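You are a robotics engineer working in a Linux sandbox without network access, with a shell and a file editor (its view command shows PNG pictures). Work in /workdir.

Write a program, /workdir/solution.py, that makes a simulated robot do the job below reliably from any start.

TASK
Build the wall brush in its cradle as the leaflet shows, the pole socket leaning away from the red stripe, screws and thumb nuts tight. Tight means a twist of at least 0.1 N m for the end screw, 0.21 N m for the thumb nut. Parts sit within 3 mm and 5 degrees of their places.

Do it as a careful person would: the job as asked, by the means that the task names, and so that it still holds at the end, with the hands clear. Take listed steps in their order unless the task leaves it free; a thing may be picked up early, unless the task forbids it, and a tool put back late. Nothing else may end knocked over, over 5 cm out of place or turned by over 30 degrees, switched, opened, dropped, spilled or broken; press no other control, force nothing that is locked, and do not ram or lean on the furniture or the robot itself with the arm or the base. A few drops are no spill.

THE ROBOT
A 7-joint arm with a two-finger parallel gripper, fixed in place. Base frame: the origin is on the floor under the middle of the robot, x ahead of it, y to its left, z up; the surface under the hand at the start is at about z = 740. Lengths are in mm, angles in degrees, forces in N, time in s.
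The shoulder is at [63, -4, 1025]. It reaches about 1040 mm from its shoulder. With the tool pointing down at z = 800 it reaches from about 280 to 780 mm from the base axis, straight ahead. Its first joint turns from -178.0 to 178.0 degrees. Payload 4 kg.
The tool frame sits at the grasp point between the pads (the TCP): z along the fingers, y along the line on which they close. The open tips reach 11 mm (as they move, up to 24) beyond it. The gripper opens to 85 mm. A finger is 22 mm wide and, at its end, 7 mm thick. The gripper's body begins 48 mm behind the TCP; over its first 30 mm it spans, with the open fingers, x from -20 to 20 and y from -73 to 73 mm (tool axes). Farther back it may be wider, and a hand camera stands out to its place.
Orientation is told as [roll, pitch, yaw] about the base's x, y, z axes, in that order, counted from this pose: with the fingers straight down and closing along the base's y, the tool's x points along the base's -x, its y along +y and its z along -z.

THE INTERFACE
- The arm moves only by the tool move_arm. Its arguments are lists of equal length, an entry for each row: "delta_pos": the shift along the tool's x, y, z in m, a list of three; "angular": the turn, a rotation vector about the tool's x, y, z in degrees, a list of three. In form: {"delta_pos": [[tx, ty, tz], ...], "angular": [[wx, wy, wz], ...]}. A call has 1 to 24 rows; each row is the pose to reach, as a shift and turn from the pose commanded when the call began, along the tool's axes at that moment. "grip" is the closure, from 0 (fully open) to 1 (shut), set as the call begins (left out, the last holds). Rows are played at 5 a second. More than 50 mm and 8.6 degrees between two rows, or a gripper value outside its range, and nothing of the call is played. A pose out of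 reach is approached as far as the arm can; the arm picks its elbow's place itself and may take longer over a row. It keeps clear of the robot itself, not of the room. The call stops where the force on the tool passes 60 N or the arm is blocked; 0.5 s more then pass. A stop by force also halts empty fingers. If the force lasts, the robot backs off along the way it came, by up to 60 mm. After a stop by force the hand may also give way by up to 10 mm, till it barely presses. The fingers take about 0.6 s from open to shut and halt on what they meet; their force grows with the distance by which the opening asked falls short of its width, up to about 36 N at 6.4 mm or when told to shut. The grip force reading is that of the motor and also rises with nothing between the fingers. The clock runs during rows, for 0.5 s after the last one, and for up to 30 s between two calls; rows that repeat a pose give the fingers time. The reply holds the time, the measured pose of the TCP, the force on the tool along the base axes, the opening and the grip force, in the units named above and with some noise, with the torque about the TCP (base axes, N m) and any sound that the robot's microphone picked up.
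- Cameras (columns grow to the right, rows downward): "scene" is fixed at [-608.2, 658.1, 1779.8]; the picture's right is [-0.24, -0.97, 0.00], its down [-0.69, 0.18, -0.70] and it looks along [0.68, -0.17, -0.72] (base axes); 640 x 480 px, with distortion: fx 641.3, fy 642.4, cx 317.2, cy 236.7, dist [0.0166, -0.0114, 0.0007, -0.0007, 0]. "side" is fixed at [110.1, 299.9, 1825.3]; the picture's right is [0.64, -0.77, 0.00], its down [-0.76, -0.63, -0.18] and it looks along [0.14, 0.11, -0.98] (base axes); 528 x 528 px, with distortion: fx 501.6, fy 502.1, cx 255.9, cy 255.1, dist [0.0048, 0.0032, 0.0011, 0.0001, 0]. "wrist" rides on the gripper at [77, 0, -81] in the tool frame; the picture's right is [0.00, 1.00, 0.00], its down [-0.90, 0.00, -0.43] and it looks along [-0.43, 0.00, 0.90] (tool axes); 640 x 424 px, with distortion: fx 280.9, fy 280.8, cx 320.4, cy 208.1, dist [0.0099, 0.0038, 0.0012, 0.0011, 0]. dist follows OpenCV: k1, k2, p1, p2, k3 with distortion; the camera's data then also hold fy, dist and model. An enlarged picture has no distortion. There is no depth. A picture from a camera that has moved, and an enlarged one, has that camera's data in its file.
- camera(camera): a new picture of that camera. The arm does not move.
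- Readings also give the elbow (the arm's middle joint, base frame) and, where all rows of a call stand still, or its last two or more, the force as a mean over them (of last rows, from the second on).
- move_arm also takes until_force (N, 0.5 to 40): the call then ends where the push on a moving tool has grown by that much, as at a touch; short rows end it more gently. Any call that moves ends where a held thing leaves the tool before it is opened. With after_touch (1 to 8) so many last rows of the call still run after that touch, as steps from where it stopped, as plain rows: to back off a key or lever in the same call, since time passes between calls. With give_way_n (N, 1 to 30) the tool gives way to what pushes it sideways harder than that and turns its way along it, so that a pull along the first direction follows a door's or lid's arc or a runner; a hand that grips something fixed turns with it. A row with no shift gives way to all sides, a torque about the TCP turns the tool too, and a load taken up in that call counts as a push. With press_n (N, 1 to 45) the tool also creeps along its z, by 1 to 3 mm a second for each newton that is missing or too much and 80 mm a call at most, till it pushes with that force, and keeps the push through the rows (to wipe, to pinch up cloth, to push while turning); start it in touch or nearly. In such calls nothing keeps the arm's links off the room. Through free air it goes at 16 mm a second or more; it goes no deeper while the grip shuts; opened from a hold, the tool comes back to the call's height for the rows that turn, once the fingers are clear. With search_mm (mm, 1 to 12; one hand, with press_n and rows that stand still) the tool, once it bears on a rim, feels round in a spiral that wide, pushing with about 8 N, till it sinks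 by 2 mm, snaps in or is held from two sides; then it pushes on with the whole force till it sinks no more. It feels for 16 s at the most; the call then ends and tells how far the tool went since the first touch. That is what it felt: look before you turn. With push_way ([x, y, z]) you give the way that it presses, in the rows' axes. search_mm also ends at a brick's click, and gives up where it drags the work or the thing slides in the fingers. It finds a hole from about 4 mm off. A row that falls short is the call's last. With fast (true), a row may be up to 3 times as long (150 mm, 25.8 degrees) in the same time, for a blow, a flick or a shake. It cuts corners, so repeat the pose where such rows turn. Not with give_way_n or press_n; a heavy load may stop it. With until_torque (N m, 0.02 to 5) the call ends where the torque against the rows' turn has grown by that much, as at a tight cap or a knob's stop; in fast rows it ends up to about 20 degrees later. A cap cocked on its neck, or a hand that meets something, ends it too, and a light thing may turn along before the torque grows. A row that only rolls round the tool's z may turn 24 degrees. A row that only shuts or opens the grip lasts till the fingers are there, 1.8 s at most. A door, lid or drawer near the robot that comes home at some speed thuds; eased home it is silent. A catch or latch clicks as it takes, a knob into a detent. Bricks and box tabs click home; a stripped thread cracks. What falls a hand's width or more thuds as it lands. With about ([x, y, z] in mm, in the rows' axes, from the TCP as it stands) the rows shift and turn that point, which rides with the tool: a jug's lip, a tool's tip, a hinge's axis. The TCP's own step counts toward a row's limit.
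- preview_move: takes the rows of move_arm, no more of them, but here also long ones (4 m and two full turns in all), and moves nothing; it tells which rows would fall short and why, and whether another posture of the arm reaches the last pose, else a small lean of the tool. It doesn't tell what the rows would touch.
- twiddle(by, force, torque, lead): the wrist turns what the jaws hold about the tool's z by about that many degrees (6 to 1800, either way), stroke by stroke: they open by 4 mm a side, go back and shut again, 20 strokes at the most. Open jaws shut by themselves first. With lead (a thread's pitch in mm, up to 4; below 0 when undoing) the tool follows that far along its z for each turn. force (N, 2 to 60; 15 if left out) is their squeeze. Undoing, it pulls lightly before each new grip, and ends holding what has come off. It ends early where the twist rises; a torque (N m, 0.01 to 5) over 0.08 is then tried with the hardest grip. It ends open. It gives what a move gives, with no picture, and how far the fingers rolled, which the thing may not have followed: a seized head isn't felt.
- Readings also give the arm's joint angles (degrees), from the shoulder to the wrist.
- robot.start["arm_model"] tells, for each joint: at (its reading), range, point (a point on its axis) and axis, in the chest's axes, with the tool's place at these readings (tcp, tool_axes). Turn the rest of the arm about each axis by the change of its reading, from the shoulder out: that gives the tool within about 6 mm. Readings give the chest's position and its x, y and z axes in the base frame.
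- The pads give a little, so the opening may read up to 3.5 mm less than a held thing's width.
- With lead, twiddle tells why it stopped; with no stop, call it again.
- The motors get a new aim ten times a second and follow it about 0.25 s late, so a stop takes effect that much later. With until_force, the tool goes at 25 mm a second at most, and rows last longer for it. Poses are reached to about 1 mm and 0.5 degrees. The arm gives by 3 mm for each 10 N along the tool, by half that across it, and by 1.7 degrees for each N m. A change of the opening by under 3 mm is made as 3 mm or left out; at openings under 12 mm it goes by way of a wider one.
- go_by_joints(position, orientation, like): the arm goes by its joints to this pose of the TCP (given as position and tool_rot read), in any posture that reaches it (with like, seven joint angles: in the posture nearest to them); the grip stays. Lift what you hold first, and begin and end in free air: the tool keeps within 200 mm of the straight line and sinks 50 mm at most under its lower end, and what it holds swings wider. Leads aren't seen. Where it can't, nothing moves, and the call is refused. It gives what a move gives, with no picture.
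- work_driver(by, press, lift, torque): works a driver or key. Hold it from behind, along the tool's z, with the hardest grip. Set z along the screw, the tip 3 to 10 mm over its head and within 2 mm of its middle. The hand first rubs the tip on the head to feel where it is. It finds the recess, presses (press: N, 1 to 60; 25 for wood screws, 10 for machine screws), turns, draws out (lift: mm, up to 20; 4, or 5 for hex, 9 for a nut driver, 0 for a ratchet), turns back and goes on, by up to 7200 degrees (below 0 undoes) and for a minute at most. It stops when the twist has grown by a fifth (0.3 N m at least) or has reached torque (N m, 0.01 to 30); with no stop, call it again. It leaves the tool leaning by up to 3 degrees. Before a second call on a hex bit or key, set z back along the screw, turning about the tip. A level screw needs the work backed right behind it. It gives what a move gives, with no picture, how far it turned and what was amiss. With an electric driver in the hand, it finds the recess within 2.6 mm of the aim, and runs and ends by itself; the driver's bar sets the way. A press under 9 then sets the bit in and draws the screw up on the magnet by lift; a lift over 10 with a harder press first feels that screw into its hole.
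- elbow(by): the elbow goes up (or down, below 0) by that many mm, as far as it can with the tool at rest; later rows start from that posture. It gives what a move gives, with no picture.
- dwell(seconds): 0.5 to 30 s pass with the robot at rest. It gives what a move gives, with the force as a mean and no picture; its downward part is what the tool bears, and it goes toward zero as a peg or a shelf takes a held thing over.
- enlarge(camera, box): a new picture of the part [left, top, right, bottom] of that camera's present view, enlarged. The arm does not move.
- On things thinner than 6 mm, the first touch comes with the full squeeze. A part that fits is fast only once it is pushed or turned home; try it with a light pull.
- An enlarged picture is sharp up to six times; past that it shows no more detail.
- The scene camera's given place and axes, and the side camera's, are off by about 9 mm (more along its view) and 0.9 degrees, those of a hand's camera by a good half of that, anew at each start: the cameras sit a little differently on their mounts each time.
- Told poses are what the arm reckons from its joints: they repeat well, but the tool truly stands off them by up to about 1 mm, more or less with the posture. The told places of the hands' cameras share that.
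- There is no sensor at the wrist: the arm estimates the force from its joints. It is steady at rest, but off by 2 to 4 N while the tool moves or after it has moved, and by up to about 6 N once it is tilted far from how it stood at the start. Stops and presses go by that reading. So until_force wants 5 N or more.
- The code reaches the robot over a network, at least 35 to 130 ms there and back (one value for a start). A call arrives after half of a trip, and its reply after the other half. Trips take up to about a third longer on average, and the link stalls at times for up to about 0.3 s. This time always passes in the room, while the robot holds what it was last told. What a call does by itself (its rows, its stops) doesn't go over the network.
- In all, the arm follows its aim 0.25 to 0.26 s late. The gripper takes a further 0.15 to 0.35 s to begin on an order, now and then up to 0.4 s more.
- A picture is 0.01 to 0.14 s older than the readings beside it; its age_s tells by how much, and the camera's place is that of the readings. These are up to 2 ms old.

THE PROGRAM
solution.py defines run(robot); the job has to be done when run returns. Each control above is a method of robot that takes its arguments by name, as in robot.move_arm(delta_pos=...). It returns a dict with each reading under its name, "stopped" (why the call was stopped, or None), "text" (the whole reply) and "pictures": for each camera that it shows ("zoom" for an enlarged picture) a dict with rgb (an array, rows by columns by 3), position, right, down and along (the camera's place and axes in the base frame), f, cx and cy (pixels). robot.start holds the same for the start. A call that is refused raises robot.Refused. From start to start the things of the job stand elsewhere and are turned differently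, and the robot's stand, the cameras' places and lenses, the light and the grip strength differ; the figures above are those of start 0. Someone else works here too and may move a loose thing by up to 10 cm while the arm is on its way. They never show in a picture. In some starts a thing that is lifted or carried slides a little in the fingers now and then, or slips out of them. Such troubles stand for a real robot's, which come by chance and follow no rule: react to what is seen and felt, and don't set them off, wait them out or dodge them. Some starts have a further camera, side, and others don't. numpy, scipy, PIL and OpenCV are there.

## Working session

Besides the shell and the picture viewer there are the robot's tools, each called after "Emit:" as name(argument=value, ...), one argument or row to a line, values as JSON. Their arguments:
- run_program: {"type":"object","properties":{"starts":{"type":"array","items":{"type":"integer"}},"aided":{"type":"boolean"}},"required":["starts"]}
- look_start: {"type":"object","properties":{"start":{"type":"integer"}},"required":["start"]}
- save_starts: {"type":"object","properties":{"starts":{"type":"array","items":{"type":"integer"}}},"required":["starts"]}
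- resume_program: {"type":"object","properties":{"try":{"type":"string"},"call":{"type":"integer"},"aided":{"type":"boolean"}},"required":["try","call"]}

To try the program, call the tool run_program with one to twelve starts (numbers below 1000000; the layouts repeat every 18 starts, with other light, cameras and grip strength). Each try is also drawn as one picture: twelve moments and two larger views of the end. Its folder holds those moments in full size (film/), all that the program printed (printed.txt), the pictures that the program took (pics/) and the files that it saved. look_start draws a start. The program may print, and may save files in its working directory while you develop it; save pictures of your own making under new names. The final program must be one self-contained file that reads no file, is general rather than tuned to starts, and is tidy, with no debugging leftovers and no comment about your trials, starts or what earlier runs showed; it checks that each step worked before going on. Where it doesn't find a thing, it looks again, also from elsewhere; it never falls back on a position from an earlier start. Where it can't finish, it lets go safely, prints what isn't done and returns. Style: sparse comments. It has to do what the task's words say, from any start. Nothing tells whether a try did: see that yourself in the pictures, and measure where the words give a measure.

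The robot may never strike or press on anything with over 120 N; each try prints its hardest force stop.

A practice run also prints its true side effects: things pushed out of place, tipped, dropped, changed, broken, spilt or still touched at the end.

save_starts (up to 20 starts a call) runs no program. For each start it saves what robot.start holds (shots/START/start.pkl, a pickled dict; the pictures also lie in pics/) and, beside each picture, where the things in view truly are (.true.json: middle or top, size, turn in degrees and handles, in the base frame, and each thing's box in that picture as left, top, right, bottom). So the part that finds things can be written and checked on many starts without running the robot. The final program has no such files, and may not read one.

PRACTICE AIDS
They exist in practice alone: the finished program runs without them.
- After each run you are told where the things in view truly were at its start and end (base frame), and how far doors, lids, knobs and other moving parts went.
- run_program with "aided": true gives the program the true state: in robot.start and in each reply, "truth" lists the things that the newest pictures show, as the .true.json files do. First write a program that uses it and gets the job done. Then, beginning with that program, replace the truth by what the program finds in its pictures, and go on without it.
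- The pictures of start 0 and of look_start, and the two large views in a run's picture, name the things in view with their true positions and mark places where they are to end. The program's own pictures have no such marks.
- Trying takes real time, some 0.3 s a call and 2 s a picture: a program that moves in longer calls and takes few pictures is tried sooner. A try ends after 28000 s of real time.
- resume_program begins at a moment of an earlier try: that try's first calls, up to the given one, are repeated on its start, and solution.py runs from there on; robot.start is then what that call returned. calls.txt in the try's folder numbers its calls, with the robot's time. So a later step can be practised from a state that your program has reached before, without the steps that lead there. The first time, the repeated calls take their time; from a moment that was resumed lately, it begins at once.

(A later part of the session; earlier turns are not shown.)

```bash
cd /workdir; cat dev/p6_*.py dev/p7_*.py
```

```text
# ---------------------------------------------------------------- the chart of the table

TABLE_TOP, TALLEST = 740.0, 280.0
SURVEYS = [(560, -90), (620, 90), (500, -90)]
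STOCK = {TOOL_BLOCK: 1, DRIVER: 1, BACK: 1, FRAME: 1, SOCKET: 1, YELLOW: 1, WHITE: 2, REST: 1, BLACK: 2,
         SCREW_BLOCK: 1, NUT: 2, SCREW: 2}
DRIVER_HOLE = shift(z=6)


class Thing:
    def __init__(self, shape, pose, built=False):
        self.shape, self.pose, self.built = shape, pose, built

    @property
    def boxes(self):
        return placed(self.pose, self.shape.boxes)

    @property
    def place(self):
        return self.pose[:3, 3]


def boxes_of(things):
    return [item for thing in things for item in thing.boxes]


def find_cradle(plan, views):
    """The red stripe that has the cradle's plate beside it."""
    def plated(pose):
        return Plan(pose @ shift(y=8), (110, 25), 4).paint(
            views, 8, lambda view: tinted(view.colours, 'dark') | tinted(view.colours, 'blue')).mean()

    found = plan.match(CRADLE, views, 3)
    found += [(score, pose @ shift(y=-68) @ turn(z=180)) for score, pose in found]
    score, pose = max(found, key=lambda item: item[0] + plated(item[1]))
    if score < 0.25:
        raise Trouble('the cradle was not seen')
    return pose


def find_leaflet(cradle, views):
    plan = Plan(cradle @ shift(y=250), (420, 150), 4)
    allowed = (np.abs(plan.xs) < 200) & (np.abs(plan.ys) < 110)[:, None]
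    return plan.match(LEAFLET, views, 1, allowed, np.arange(-35, 35, 1.5))[0][1]


def find_table(cradle, views):
    """The outline of the table top."""
    plan = Plan(cradle, (750, 450), 5)
    brown = plan.paint(views, 0, lambda view: tinted(view.colours, 'table')) > 0.5
    labels = ndimage.label(ndimage.binary_closing(ndimage.binary_opening(brown), iterations=2))[0]
    largest = labels == np.bincount(labels[labels > 0], minlength=1).argmax()
    return hull(plan.points(0)[largest])


def steepest(views, point, count=3):
    seen = [view for view in views if view.inside(view.project(point), 8)
            and not hidden(view.camera[:3, 3], point[None], view.hand())[0]]
    return sorted(seen, key=lambda view: unit(point - view.camera[:3, 3])[2])[:count]


def tube_seen(pose, views):
    """How much of the socket's tube shows where this pose puts it."""
    points = apply(pose @ TUBE, [[x, 0, z] for x in (-11, 0, 11) for z in range(35, 85, 5)])
    return np.mean([tinted(sample(view.colours, view.project(points)[None]), 'steel').mean() for view in views])


def best_of(fits):
    return max(fits, key=lambda found: found[1])


def refine(shape, pose, views, veils=()):
    """The pose of a loose thing near this one, and a mark from 0 to 1 for how well it is seen there."""
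    views = steepest(views, apply(pose, [0, 0, shape.top]))
    if not views:
        return pose, 0.0
    if shape is SCREW:
        cell = max(0.8 / scale_at(views[0], pose[:3, 3]), 0.3)
        plan = Plan(pose, (27, 21), cell)
        allowed = np.hypot(plan.xs, plan.ys[:, None]) < 7
        score, pose = plan.match(SCREW, views, 1, allowed, np.r_[-24:25:4, 156:205:4])[0]
        if cell < 0.4:
            pose, mark = best_of(snug(SCREW, pose @ turn(z=angle), views[0], (5, 3, 0, 0, 0, 14)) for angle in (0, 180))
            return pose, min(2 * score, 1.6 * mark)
        return pose, score
    wide = (9, 7, 5, 2.5, 1, 0.6)
    if isinstance(shape, Fallen):
        return best_of(fit(shape, pose @ turn(z=angle), views, TIPPED, wide, veils)
                       for angle in range(0, shape.period or 1, 90))
    if shape is FRAME:
        return fit(shape, pose, views, LEANING, wide, veils)
    if shape is SOCKET:
        pose = max(pose, pose @ turn(z=180), key=lambda side: tube_seen(side, views))
    flat = fit(shape, pose, views, veils=veils)
    if shape is BACK and flat[1] < 0.5:
        return best_of([flat, fit(shape, pose, views, LEANING, wide, veils)])
    return flat


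def states(kind):
    """The ways in which this kind of part can rest on the table."""
    return kind.fallen if kind is DRIVER else [kind] + kind.fallen


def spot(shape, plan, views, others, table, count):
    """The likeliest places of this kind of thing, as (mark, pose), best first."""
    points = plan.points(3)
    in_the_way = [thing for thing in others if not (shape is FRAME and thing.shape in (CRADLE, REST))
                  and not (shape is REST and thing.shape is FRAME)]
    allowed = (inset(table, points) > -4) & (distance(points, boxes_of(in_the_way)) > min(shape.radius / 2, 9))
    found = []
    for score, pose in plan.match(shape, views, count, allowed, raised=10.0 * (shape is FRAME)):
        if score > 0.1:
            pose, share = refine(shape, pose, views, boxes_of(others))
            found.append(((score + share) / 2, pose))
    found.sort(key=lambda item: -item[0])
    return [item for i, item in enumerate(found) if all(gap(item[1], better[1])[0] > 12 for better in found[:i])]


# ---------------------------------------------------------------- looking about

def surround(point, radius):
    return np.asarray(point) + radius * np.r_[np.eye(3)[:2], -np.eye(3)[:2]]


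class Bench:
    """Knows what stands where, moves the hand between these things and looks for them."""

    def __init__(self, robot):
        self.arm = Arm(robot)
        self.eye = Eye(self.arm)
        self.things, self.lost, self.cradle, self.outline = [], [], None, None
        self.level, self.unknown = TABLE_TOP, TALLEST
        self.held, self.in_hand, self.sought = None, None, None

    def others(self, *without):
        return [thing for thing in self.things if thing is not self.held and thing not in without]

    def obstacles(self, *without, sunk=0.0):
        return boxes_of(self.others(*without)) + [box(3000, 3000, (0, self.level + self.unknown - sunk))]

    def bulk(self):
        """Points on the hand and on what it holds."""
        points = np.r_[finger_points(round(self.arm.opening)), BODY_POINTS]
        if self.held:
            points = np.r_[points, skin(placed(self.in_hand, self.held.shape.boxes), 14)]
        return points

    def travel(self, goal):
        self.arm.travel(goal, self.bulk(), self.obstacles())

    def view_of(self, shape, pose, margin=10.0):
        corners = skin(placed(pose, [(centre, half + margin) for centre, half in shape.boxes]), 40)
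        return self.eye.look(corners)

    def vantage(self, point, away, skip=0):
        """A free pose from which the camera looks steeply down on the point."""
        arm, sight = self.arm, apply(turn(y=-18), UP)
        outward, now = bearing(point - arm.shoulder), yaw_and_lean(arm.pose)[0]
        choices = []
        for spin, out, side in itertools.product(range(-120, 121, 30), range(0, 50, 8), (-12, 0, 12)):
            yaw, lean = outward - 180 + spin, polar(out, outward) + polar(side, outward + 90)
            pose = tool_pose((0, 0, 0), yaw, lean)
            pose[:3, 3] = point - apply(pose, self.eye.mount[:3, 3] + away * sight)
            slant = np.degrees(np.arccos(-(pose[:3, :3] @ sight)[2]))
            choices.append((slant + 0.3 * norm(lean) + 0.06 * abs(wrap(yaw - now)), pose))
        poses = np.array([pose for _, pose in sorted(choices, key=lambda choice: choice[0])])
        points, boxes = self.bulk(), self.obstacles()
        free = (pose for pose in poses[arm.slack(poses) > 3] if arm.clearance(pose, points, boxes)[0] > 25)
        for pose in itertools.islice(free, skip, None):
            return pose
        raise Trouble('there is no place to look from')

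    def survey(self, radius=560.0, side=-90.0):
        """Pictures of the whole table, taken along an arc."""
        arm, views = self.arm, []
        bearings = self.middle + np.linspace(-42, 58, 7) * -np.sign(side)
        if abs(wrap(bearing(arm.pose[:3, 3] - arm.shoulder) - bearings[0])) > 50:
            bearings = bearings[::-1]
        for angle in bearings:
            pose = tool_pose([*(arm.shoulder[:2] + polar(radius, angle)), self.level + 340], angle + side)
            self.travel(pose)
            views.append(self.eye.look(apply(pose, [[160, -350, 340], [160, 350, 340], [-200, 0, 340]])))
        return views

    def get_bearings(self):
        """Finds the cradle, calibrates the camera on its stripe and charts the table."""
        arm, scene = self.arm, self.arm.robot.start['pictures']['scene']
        rgb, camera = scene['rgb'].astype(float), camera_pose(scene)
        rows, cols = np.nonzero((rgb[..., 2] > 1.5 * rgb[..., 0]) & (rgb[..., 2] > 40))
        rays = np.c_[cols - scene['cx'], rows - scene['cy'], np.full(len(rows), scene['f'])] @ camera[:3, :3].T
        blue = camera[:3, 3] + rays * ((self.level + 15 - camera[2, 3]) / rays[:, 2:]) - arm.shoulder
        blue = blue[norm(blue[:, :2]) < 950]
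        self.middle = bearing(np.median(blue, 0) if len(blue) > 50 else arm.pose[:3, 3] - arm.shoulder)
        arm.line(shift(z=max(self.level + 350 - arm.pose[2, 3], 1)) @ arm.pose)
        arm.raise_elbow()
        arm.mend_posture()
        for radius, side in SURVEYS:
            self.things, self.unknown, self.eye.error = [], TALLEST, np.eye(4)
            views = self.survey(radius, side)
            self.eye.balance_on(views)
            plan = Plan(shift(*arm.shoulder[:2], self.level) @ turn(z=self.middle - 90) @ shift(y=560), (600, 380), 3)
            try:
                cradle = find_cradle(plan, views)
                self.things = [Thing(LEAFLET, find_leaflet(cradle, views)),
                               Thing(DRIVER, plan.match(DRIVER, views)[0][1])]
                self.unknown = 100.0
                cradle = self.calibrate(cradle)
            except Trouble as trouble:
                print(f'{trouble}; looking again')
                continue
            self.cradle, self.level = Thing(CRADLE, cradle, built=True), cradle[2, 3]
            self.things, self.unknown = [self.cradle], 0.0
            return self.chart(views, first=True)
        raise Trouble('the cradle was not found')

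    def calibrate(self, cradle):
        stripe, views = apply(cradle, [0, -34, 8]), []
        facing = bearing(stripe - self.arm.shoulder) - 180
        for spin, x, y, height in [(135, 0, 0, 160), (90, 0, -140, 160), (90, 0, 140, 160), (45, 0, 0, 160),
                                   (0, -110, 0, 130), (-45, 0, 0, 160), (-90, 0, 0, 260), (-135, 0, 0, 160)]:
            pose = tool_pose(stripe, facing + spin) @ shift(-x, -y, -height)
            if self.arm.slack(pose)[0] > 1 and self.arm.clearance(pose, self.bulk(), self.obstacles())[0] > 15:
                self.travel(pose)
                views.append(self.eye.look(apply(cradle, [[x, y, 8] for x in (-125, 125) for y in (-60, 45)])))
        cradle, share = calibrate(self.eye, views, cradle)
        note('calibrated', untwist(self.eye.error), untwist(cradle), share, len(views))  #dev
        if share < 0.6 or len(views) < 4:
            raise Trouble('the stripe was not seen well')
        return cradle

    def count(self, kind):
        return sum(thing.shape.kind is kind for thing in self.things)

    def misses(self, kind, pose):
        """How often this kind of thing was sought here in vain."""
        return sum(lost.shape.kind is kind and gap(lost.pose, pose)[0] < 25 for lost in self.lost)

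    def chart(self, views, first=False):
        """Replaces what is known of the loose things by what these pictures show."""
        cradle = self.cradle.pose
        self.outline = find_table(cradle, views)
        self.things = [thing for thing in self.things if thing.built or thing is self.held]
        self.things.append(Thing(LEAFLET, find_leaflet(cradle, views)))
        for kind, count in STOCK.items():
            for shape in states(kind):
                missing = count - self.count(kind)
                if missing > 0 and (shape is kind or not first):
                    plan = Plan(cradle @ shift(y=-20), (620, 330), 3 if shape.radius > 20 else 2)
                    found = spot(shape, plan, views, self.others(), self.outline, missing + 3)
                    note('chart', shape.name, [round(mark, 2) for mark, _ in found], *[err(shape, pose) for _, pose in found[:missing]])  #dev
                    found = sorted(((mark - 0.15 * self.misses(kind, pose), pose) for mark, pose in found),
                                   key=lambda item: -item[0])
                    least = 0.12 if shape is SCREW else 0.4 if shape is kind else 0.5
                    self.things += [Thing(shape, pose) for mark, pose in found[:missing] if mark > least]
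            if kind is DRIVER and self.count(TOOL_BLOCK) and not self.count(DRIVER):
                self.things.append(Thing(DRIVER, self.loose(TOOL_BLOCK).pose @ DRIVER_HOLE))

    def loose(self, kind):
        """The nearest thing of this kind that is not built in yet."""
        for arc in SURVEYS + [None]:
            found = [thing for thing in self.things if thing.shape.kind is kind and not thing.built]
            if found:
                return min(found, key=lambda thing: norm(thing.place - self.cradle.place))
            if arc:
                self.chart(self.survey(*arc))
        raise Trouble(f'no {kind.name} was found')

    def sight(self, thing):
        """Looks at a loose thing from here; True if it is about where it was thought to be."""
        if thing.shape is DRIVER:
            return self.sight_driver(thing)
        view = self.view_of(thing.shape, thing.pose)
        pose, mark = refine(thing.shape, thing.pose, [view], boxes_of(self.others(thing)))
        note('sight', thing.shape.name, mark, untwist(inv(thing.pose) @ pose), err(thing.shape, pose), show=(view, thing.shape, pose))  #dev
        if mark > 0.45:
            thing.pose = pose
        return mark > 0.45

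    def sight_driver(self, driver):
        """Looks at the tool block; True if the screwdriver stands in it."""
        if not self.sight(self.loose(TOOL_BLOCK)):
            return False
        driver.pose = self.loose(TOOL_BLOCK).pose @ DRIVER_HOLE
        view = self.eye.look(apply(driver.pose, lathe((84, 50), (190, 50))))
        pose, share = fit(DRIVER, driver.pose, [view], (1, 1, 1, 1.5, 1.5, 0.02), (8, 5, 2, 1))
        note('standing', share, untwist(inv(driver.pose) @ pose), err(DRIVER, pose), show=(view, DRIVER, pose))  #dev
        return share > 0.25

    def recognise(self, kind, middle, reach, view, count):
        """The likeliest things of this kind within reach of the middle, upright or fallen, as (mark, thing)."""
        found = []
        for shape in states(kind):
            plan = Plan(shift(*middle[:2], self.level), [reach + shape.radius] * 2, np.clip(shape.radius / 12, 1.5, 3))
            found += [(mark + 0.08 * (shape is kind), Thing(shape, pose))
                      for mark, pose in spot(shape, plan, [view], self.others(), self.outline, count)]
        found.sort(key=lambda item: -item[0])
        note('recognise', [(round(mark, 2), states(kind).index(thing.shape), thing.place[:2].round()) for mark, thing in found[:4]], show=found and (view, found[0][1].shape, found[0][1].pose))  #dev
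        return [(mark, thing) for mark, thing in found if mark > (0.28 if kind is SCREW else 0.55)]

    def look_down(self, point, away, radius, unknown, skip=0):
        """A picture from above, the hand keeping clear of unknown things of this height."""
        self.unknown = unknown
        try:
            self.travel(self.vantage(point, away, skip))
        finally:
            self.unknown = 0.0
        return self.eye.look(surround(point, radius))

    def search(self, thing):
        """Looks round the place from which a thing has gone; it is forgotten if it is not there."""
        kind, middle = thing.shape.kind, np.r_[thing.place[:2], self.level]
        away, unknown = {DRIVER: (440, 200), TOOL_BLOCK: (440, 100)}.get(kind, (340, 100))
        self.things.remove(thing)
        for skip in (0, 9):
            view = self.look_down(middle, away, 140 + kind.radius, unknown, skip)
            for _, found in self.recognise(kind, middle, 145, view, 4)[:2]:
                if kind.fallen:
                    near = self.look_down(found.place, 190 + 1.5 * found.shape.radius, 20 + 1.7 * found.shape.radius, 50)
                    found = next((other for _, other in self.recognise(kind, found.place, 25, near, 1)), None)
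                if found:
                    thing.shape, thing.pose = found.shape, found.pose
                    return self.things.append(thing)
        self.lost.append(thing)
```

```bash
cd /workdir; cat dev/p8_*.py
```

```text
# ---------------------------------------------------------------- grasps

Grasp = collections.namedtuple('Grasp', 'pose width cost final spare', defaults=[16])


def pinch(width, floor, spin, lean, x=0.0, roll=0.0):
    """The tool's pose in a part's frame, with the lowest corner of the fingers at the height of floor."""
    rise = np.abs(np.sin(np.radians([lean, roll]))) @ [11, width / 2 + 7.5]
    return shift(x, 0, floor + rise) @ turn(z=spin) @ turn(x=roll) @ turn(y=lean) @ TOOL_DOWN @ shift(z=-fingertip(width))


@functools.lru_cache(None)
def grasps(shape):
    """Ways to hold a part; those that are not final only serve to fetch it nearer."""
    def tilted(lean):
        return abs(lean) * (1 if lean > 0 else 1.6)

    if isinstance(shape, Fallen):
        return list(righting_pinches(shape))
    if shape in (FRAME, BACK):
        return [Grasp(pinch(50, 1 if roll else 2, spin, lean, x, roll), 50, tilted(lean) + abs(x) / 3 + 4 * abs(roll), not roll)
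                for spin in (0, 180) for lean in range(-24, 33, 4) for x in (0, -12, 12, -24, 24, -40, 40)
                for roll in (0, -3, 3, -6, 6, -9, 9) if (shape is FRAME or abs(x) < 30) and not (roll and x % 24)]
    if shape is SOCKET:
        return [Grasp(TUBE @ shift(z=66) @ turn(z=spin) @ turn(y=lean) @ TOOL_DOWN, 30,
                      0.3 * abs(wrap(spin - 90, 180)) + 0.3 * tilted(lean)
                      + 0.5 * slope(TUBE @ turn(z=spin) @ turn(y=lean)), True)
                for spin in range(0, 360, 15) for lean in range(-45, 46, 5)]
    if shape is NUT:
        return [Grasp(pinch(28, 6, spin, lean), 28, tilted(lean), lean == 0)
                for spin in range(0, 360, 15) for lean in (0, 6, 12, 18, 26, 34, -8, -16)]
    if shape is SCREW:
        return [screw_pinch(spin, lean) for spin in range(0, 360, 90) for lean in range(-36, 37, 4)]
    if shape is DRIVER:
        return [Grasp(shift(z=154) @ turn(z=spin) @ TOOL_DOWN, 28, 0, True) for spin in range(0, 360, 60)]
    return [Grasp(pinch(46 if spin % 180 else 36, 39.5, spin, lean), 46 if spin % 180 else 36, tilted(lean),
                  spin % 180 == 0 and -16 <= lean <= 28)
            for spin in range(0, 360, 90) for lean in range(-28, 41, 4)]


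def screw_pinch(spin, lean):
    """By the head, or else end to end; the more the pads lean, the nearer their low corner takes it."""
    width, along = (26, 13) if spin % 180 else (11, 22.7)
    pose, point = pinch(width, 0.6, spin, lean), apply(SCREW_AXIS, [0, 0, along])
    corner = -np.sign(lean) * max(11 - 3 / max(abs(np.sin(np.radians(lean))), 0.1), 0)
    level = pose[:3, 0] * [1, 1, 0]
    pose = shift(*level * (apply(inv(pose), point)[0] - corner) / (level @ level)) @ pose
    final = spin == 180 and -32 <= lean <= -8
    return Grasp(pose, width, abs(lean + 20) if final else abs(lean) + 25 * (width > 11), final)


def righting_pinches(shape):
    """Pinches on a fallen part; with the final ones the hand clears the table after the part is turned up, too."""
    def clear(pose):
        return apply(pose, finger_points(shape.width))[:, 2].min() > 0.4 and apply(pose, BODY_POINTS)[:, 2].min() > 9

    for spin, lean in itertools.product((90, 270), range(-64, 65, 4)):
        pose = shift(*shape.spot) @ turn(z=spin) @ turn(y=lean) @ TOOL_DOWN @ shift(z=6 - fingertip(shape.width))
        after = slope(shape.righted @ pose @ TOOL_DOWN)
        final = after < 66 and clear(shape.righted @ pose)
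        if clear(pose):
            yield Grasp(pose, shape.width, max(abs(lean), after * final) / 2 + 8 * (lean < 0), final)


def turned(shape, pose):
    """The poses of a part that are as good as this one."""
    if shape is SCREW:
        return [pose @ SCREW_AXIS @ turn(z=angle) @ inv(SCREW_AXIS) for angle in range(0, 360, 10)]
    return [pose @ turn(z=angle) for angle in range(0, 360, shape.period or 15)]


def alike(shape, pose, like):
    return min(turned(shape, pose), key=lambda other: gap(other, like)[1])


def drawn_back(shape, tool):
    """The tool's pose with the fingers clear of the part."""
    return tool @ shift(z=-{SOCKET: 58, DRIVER: 66}.get(shape, 42))


# ---------------------------------------------------------------- taking and putting

class Handler(Bench):
    """Takes things up and puts them down."""

    def room(self, poses, opening, boxes):
        """The fingers' clearance, or that of the body of the hand less a margin."""
        return min(self.arm.clearance(poses, finger_points(opening), boxes).min(),
                   self.arm.clearance(poses, BODY_POINTS, boxes).min() - 5)

    def pickings(self, thing, pose, choices):
        """Those grasps that the arm can make on the thing at this pose, each with a cost."""
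        arm, boxes = self.arm, self.obstacles(thing, sunk=10)
        tools = np.array([[pose @ grasp.pose, drawn_back(thing.shape, pose @ grasp.pose)] for grasp in choices])
        slack = arm.slack(tools).reshape(-1, 2).min(1)
        out = []
        for i in sorted(np.flatnonzero(slack > 2), key=lambda i: choices[i].cost)[:260]:
            for spare in (16, 8):
                room = self.room([tools[i, 0], tools[i, 0] @ shift(z=-20), tools[i, 1]], choices[i].width + spare, boxes)
                if room > 1:
                    cost = choices[i].cost + 3 * max(8 - room, 0) + max(10 - slack[i], 0) + 2 * (16 - spare)
                    out.append((cost, choices[i]._replace(spare=spare)))
                if not -4 < room <= 1:
                    break
            if len(out) >= 70:
                break
        return out

    def choose(self, pickings, targets, boxes, limit=160):
        """The best grasp and target, as (cost, grasp, target), or None."""
        pairs = [(cost, grasp, target) for cost, grasp in pickings for target in targets]
        if not pairs:
            return None
        tools = np.array([target @ grasp.pose for _, grasp, target in pairs])
        slack = np.minimum(self.arm.slack(tools), self.arm.slack(shift(z=45) @ tools))
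        costs = np.array([pair[0] for pair in pairs]) + 0.7 * np.maximum(20 - slack, 0)
        best = None
        for i in [i for i in np.argsort(costs) if slack[i] > 3][:limit]:
            if best and costs[i] > best[0]:
                break
            _, grasp, target = pairs[i]
            room = self.room([tools[i], shift(z=45) @ tools[i]], round(grasp.width) + 12, boxes)
            cost = costs[i] + 2 * max(14 - room, 0)
            if room > 2 and (not best or cost < best[0]):
                best = cost, grasp, target
        return best

    def free_places(self, thing, shape):
        """Lists of poses in which the thing, as this shape, can be left within easy reach, the best first."""
        if shape is DRIVER:
            hole = self.loose(TOOL_BLOCK).pose @ DRIVER_HOLE
            yield from ([hole], turned(DRIVER, hole))
            return
        points = Plan(self.cradle.pose, (460, 260), 20).points(0).reshape(-1, 3)
        boxes, cloud, small = boxes_of(self.others(thing)), skin(shape.boxes, 12), min(shape.radius, 30)
        room = np.min([distance(points + UP * z, boxes) for z in (5, 45, 90)] + [inset(self.outline, points)], 0)
        cost = (np.maximum(small + 50 - room, 0) * 4 + np.abs(norm((points - self.arm.shoulder)[:, :2]) - 560)
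                + 0.25 * norm(points - thing.place))
        tried = [np.zeros(3)]
        for point in points[[i for i in np.argsort(cost) if room[i] > small + 12]]:
            poses = [shift(*point) @ turn(z=yaw) for yaw in range(0, 360, 20)] * bool(norm(tried - point).min() > 25)
            poses = [pose for pose in poses if distance(apply(pose, cloud), boxes).min() > 12
                     and inset(self.outline, apply(pose, cloud)).min() > 0]
            if poses:
                tried.append(point)
                yield poses

    def plan(self, thing, targets):
        """A grasp, where to go with it, and whether that is a target or first a place on the table."""
        shape, choices = thing.shape, grasps(thing.shape)
        finals = sorted((grasp for grasp in choices if grasp.final), key=lambda grasp: grasp.cost)
        if isinstance(shape, Fallen):
            stands = itertools.islice(self.free_places(thing, shape.following), 5)
            targets = [place @ shape.righted for places in stands for place in places]
            beyond = self.obstacles(thing, sunk=16)
        else:
            beneath = [other for other in self.things if other.built and other.shape is not SOCKET]
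            beyond = self.obstacles(thing, *([] if shape in (SCREW, DRIVER) else beneath))
        direct = self.choose(self.pickings(thing, thing.pose, finals), targets, beyond)
        note('plan', shape.name, direct and (round(direct[0]), direct[1].spare, untwist(direct[1].pose @ TOOL_DOWN)))  #dev
        pickings = [] if shape is DRIVER or (direct and direct[0] < 60) else self.pickings(thing, thing.pose, choices)
        for places in itertools.islice(self.free_places(thing, shape), 0 if not pickings else 4 if direct else 20):
            options = []
            for place in places:
                first = self.choose(pickings, [place], self.obstacles(thing, sunk=16), 12)
                then = first and self.choose(self.pickings(thing, place, finals[:30]), targets, beyond)
                if then and (not direct or then[0] < direct[0] - 20):
                    options.append((first[0] + 2 * then[0], first[1], place))
            if options:
                return min(options, key=lambda option: option[0])[1:] + (False,)
        if direct:
            return direct[1], direct[2], True
        raise Trouble(f'the {shape.name} cannot be reached')

    def take(self, kind, targets):
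        """Grips a loose part so that it can go to one of the targets, and returns that target."""
        for _ in range(12):
            target = self.go_for(self.loose(kind), targets)
            if self.held:
                return target
        raise Trouble(f'the {kind.name} could not be taken')

    def go_for(self, thing, targets):
        """Takes the thing, or else does what must come first: finds it anew, fetches it nearer or sets it up."""
        shape, planned, self.sought = thing.shape, thing.pose, thing
        grasp, target, direct = self.plan(thing, targets)
        if abs(self.arm.asked - grasp.width - grasp.spare) > 1:
            self.arm.grip(grasp.width + grasp.spare)
        self.travel(drawn_back(shape, planned @ grasp.pose))
        if not self.sight(thing):
            self.search(thing)
        elif np.less(gap(planned, thing.pose), (6, 12)).all():
            self.pick(thing, grasp)
            if not direct:
                self.set_down(target)
            elif isinstance(shape, Fallen):
                thing.shape, self.in_hand = shape.following, self.in_hand @ inv(shape.righted)
                self.set_down(target @ inv(shape.righted))
        return target

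    def pick(self, thing, grasp):
        arm, goal = self.arm, thing.pose @ grasp.pose
        arm.line(drawn_back(thing.shape, goal) @ shift(z=8))
        if arm.line(goal, step=4, until_force=9):
            raise Trouble(f'the fingers met something at the {thing.shape.name}')
        if gap(arm.pose, goal)[0] > 0.7:
            arm.settle(goal, 0.5)
        arm.grip(0)
        note('pick', thing.shape.name, arm.opening, arm.reply['gripper_force'], arm.force, untwist(inv(goal) @ arm.pose))  #dev
        if not -4.5 < arm.opening - grasp.width < (4 if thing.shape.kind is DRIVER else 2):
            arm.grip(grasp.width + grasp.spare)
            raise Trouble(f'the fingers did not close on the {thing.shape.name}')
        askew = untwist(inv(goal) @ arm.pose) * [1, 0, 1, 0, 1, 0]
        self.held, self.in_hand, arm.load = thing, inv(grasp.pose @ twist(askew)), arm.opening
        arm.line(arm.within_reach(shift(z=82 if thing.shape is DRIVER else 14) @ arm.pose), step=6)
        self.check_hold()

    def tool_for(self, pose):
        return pose @ inv(self.in_hand)

    def check_hold(self):
        """Measures how the part sits in the fingers."""
        shape = self.held.shape
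        if not isinstance(shape, Fallen):
            pose, mark = {SCREW: self.held_screw, DRIVER: self.held_driver}.get(shape, self.held_face)()
            if mark < 0.3:
                raise Trouble(f'the {shape.name} is not seen in the fingers')
            self.in_hand = pose

    def held_face(self):
        shape = self.held.shape
        view = self.view_of(shape, self.arm.pose @ self.in_hand, 6)
        pose, share = fit(shape, self.in_hand, [view], (1.5, 1.5, 0.5, 0.5, 0.5, 1), held=True)
        loose, better = fit(shape, self.in_hand, [view], (5, 5, 5, 8, 8, 8), (9, 7, 4, 2, 1, 0.6), held=True)
        note('hold', shape.name, share, untwist(inv(self.in_hand) @ pose), better, untwist(inv(self.in_hand) @ loose), err(shape, self.arm.pose @ pose), show=(view, shape, view.tool @ pose))  #dev
        return (loose, better) if better > share + 0.2 else (pose, share)

    def held_screw(self):
        view = self.eye.look(surround((self.arm.pose @ self.in_hand)[:3, 3], 25))
        pose, mark = snug(SCREW, view.tool @ self.in_hand, view, (1.5, 1.2, 0.5, 0, 1.5, 5))
        note('outline', mark, untwist(inv(view.tool @ self.in_hand) @ pose), err(SCREW, pose), show=(view, SCREW, pose))  #dev
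        return inv(view.tool) @ pose, mark

    def held_driver(self):
        """The handle tells how far the screwdriver has slid, the bit how it leans."""
        view = self.eye.look(apply(self.arm.pose @ self.in_hand, lathe((-10, 40), (125, 44))))
        pose, share = fit(DRIVER, self.in_hand, [view], (3, 3, 20, 0.02, 0.02, 0), (14, 14, 8, 4, 2, 1, 0.6), held=True)
        note('handle', share, untwist(inv(self.in_hand) @ pose), show=(view, DRIVER, view.tool @ pose))  #dev
        view = self.eye.look(surround((self.arm.pose @ pose)[:3, 3], 20))
        bit, mark = snug(BIT, view.tool @ pose, view, (3, 3, 0, 0, 0, 12))
        x, y = (inv(view.tool @ pose) @ bit)[:2, 3] * (mark > 0.35)
        note('bit', mark, untwist(inv(view.tool @ pose) @ bit), 'tip', (inv(view.tool) @ bit)[:3, 3], err(DRIVER, bit), show=(view, BIT, bit))  #dev
        return pose @ shift(x, y) @ turn(np.degrees(y / 105), -np.degrees(x / 105)), share

    def lower(self, target, force=8.0):
        """Sinks the part straight onto the target till it bears; returns how far it stays above."""
        arm, goal = self.arm, self.tool_for(target)
        height = arm.pose[2, 3] - goal[2, 3]
        steps = np.r_[np.arange(height - 3, 3, -3), np.arange(min(3, height - 0.5), -4, -0.8)]
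        arm.play([shift(z=z) @ goal for z in steps], until_force=force)
        note('lower', self.held.shape.name, str(arm.reply['stopped'])[:30], arm.force, untwist(inv(target) @ arm.pose @ self.in_hand))  #dev
        return arm.pose[2, 3] - goal[2, 3]

    def feel_in(self, target, reach, press=10.0):
        """Feels round for the opening with the part bearing on its rim; returns how far it stays above."""
        arm = self.arm
        arm.play([arm.pose], rest=1, press_n=press, search_mm=reach, push_way=(-arm.pose[2, :3]).tolist())
        note('feel', arm.reply['text'].replace('\n', ' | ')[:60], arm.reply['stopped'], arm.reply['text'][-300:].replace('\n', ' | '), arm.force, untwist(inv(target) @ arm.pose @ self.in_hand))  #dev
        return arm.pose[2, 3] - self.tool_for(target)[2, 3]

    def seat(self, target, height, within=1.8):
        """Brings the part home from this height above its place."""
        for reach in (3, 5):
            self.arm.settle(self.tool_for(shift(z=height) @ target))
            if self.lower(target) < within or self.feel_in(target, reach) < within:
                return
            self.arm.line(self.tool_for(shift(z=height + 6) @ target), step=8)
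            self.check_hold()
        raise Trouble(f'the {self.held.shape.name} did not go home')

    def release(self, pose):
        arm, thing = self.arm, self.held
        thing.pose, self.held, self.sought = pose, None, None
        arm.grip(arm.opening + 12)
        arm.line(arm.within_reach(drawn_back(thing.shape, arm.pose)), step=10)
        return thing

    def set_down(self, place):
        """Puts the screwdriver into its block, or a part on the bare table."""
        if self.held.shape is DRIVER:
            return self.sheathe(place)
        self.travel(self.arm.within_reach(self.tool_for(shift(z=22) @ place)))
        self.check_hold()
        self.arm.line(self.tool_for(shift(z=9) @ place))
        self.lower(place)
        return self.release(place)

    def sheathe(self, place):
        block = self.loose(TOOL_BLOCK)
        self.travel(self.tool_for(shift(z=88) @ place))
        self.check_hold()
        spin = heading(inv(block.pose) @ place)
        if not self.sight(block):
            self.search(block)
            raise Trouble('the tool block has moved')
        place = block.pose @ DRIVER_HOLE @ turn(z=spin)
        self.seat(place, 70, 6)
        driver = self.release(place)
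        if not self.sight(driver):
            self.sought = driver
            raise Trouble('the screwdriver does not stand in its block')
        return driver

    def put_away(self):
        thing = self.held
        picking = [(0, Grasp(inv(self.in_hand), self.arm.opening, 0, False))]
        for places in self.free_places(thing, thing.shape):
            choice = self.choose(picking, places, self.obstacles(thing, sunk=16))
            if choice:
                return self.set_down(choice[2])
        raise Trouble(f'there is no room to put the {thing.shape.name} down')

    def recover(self):
        """Frees the hand after a step that went wrong, and looks again at the part that it was after."""
        arm, thing = self.arm, self.held or self.sought
        if self.held and arm.load is not None:
            arm.line(arm.within_reach(shift(z=45) @ arm.pose), step=8)
            self.put_away()
            return
        if self.held:
            self.held, thing.pose = None, shift(*(arm.pose @ self.in_hand)[:2, 3], self.level)
            arm.grip(40)
        else:
            arm.line(arm.within_reach(arm.pose @ shift(z=-45)), step=10)
        self.sought = None
        if thing in self.things and not thing.built:
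            self.search(thing)
```

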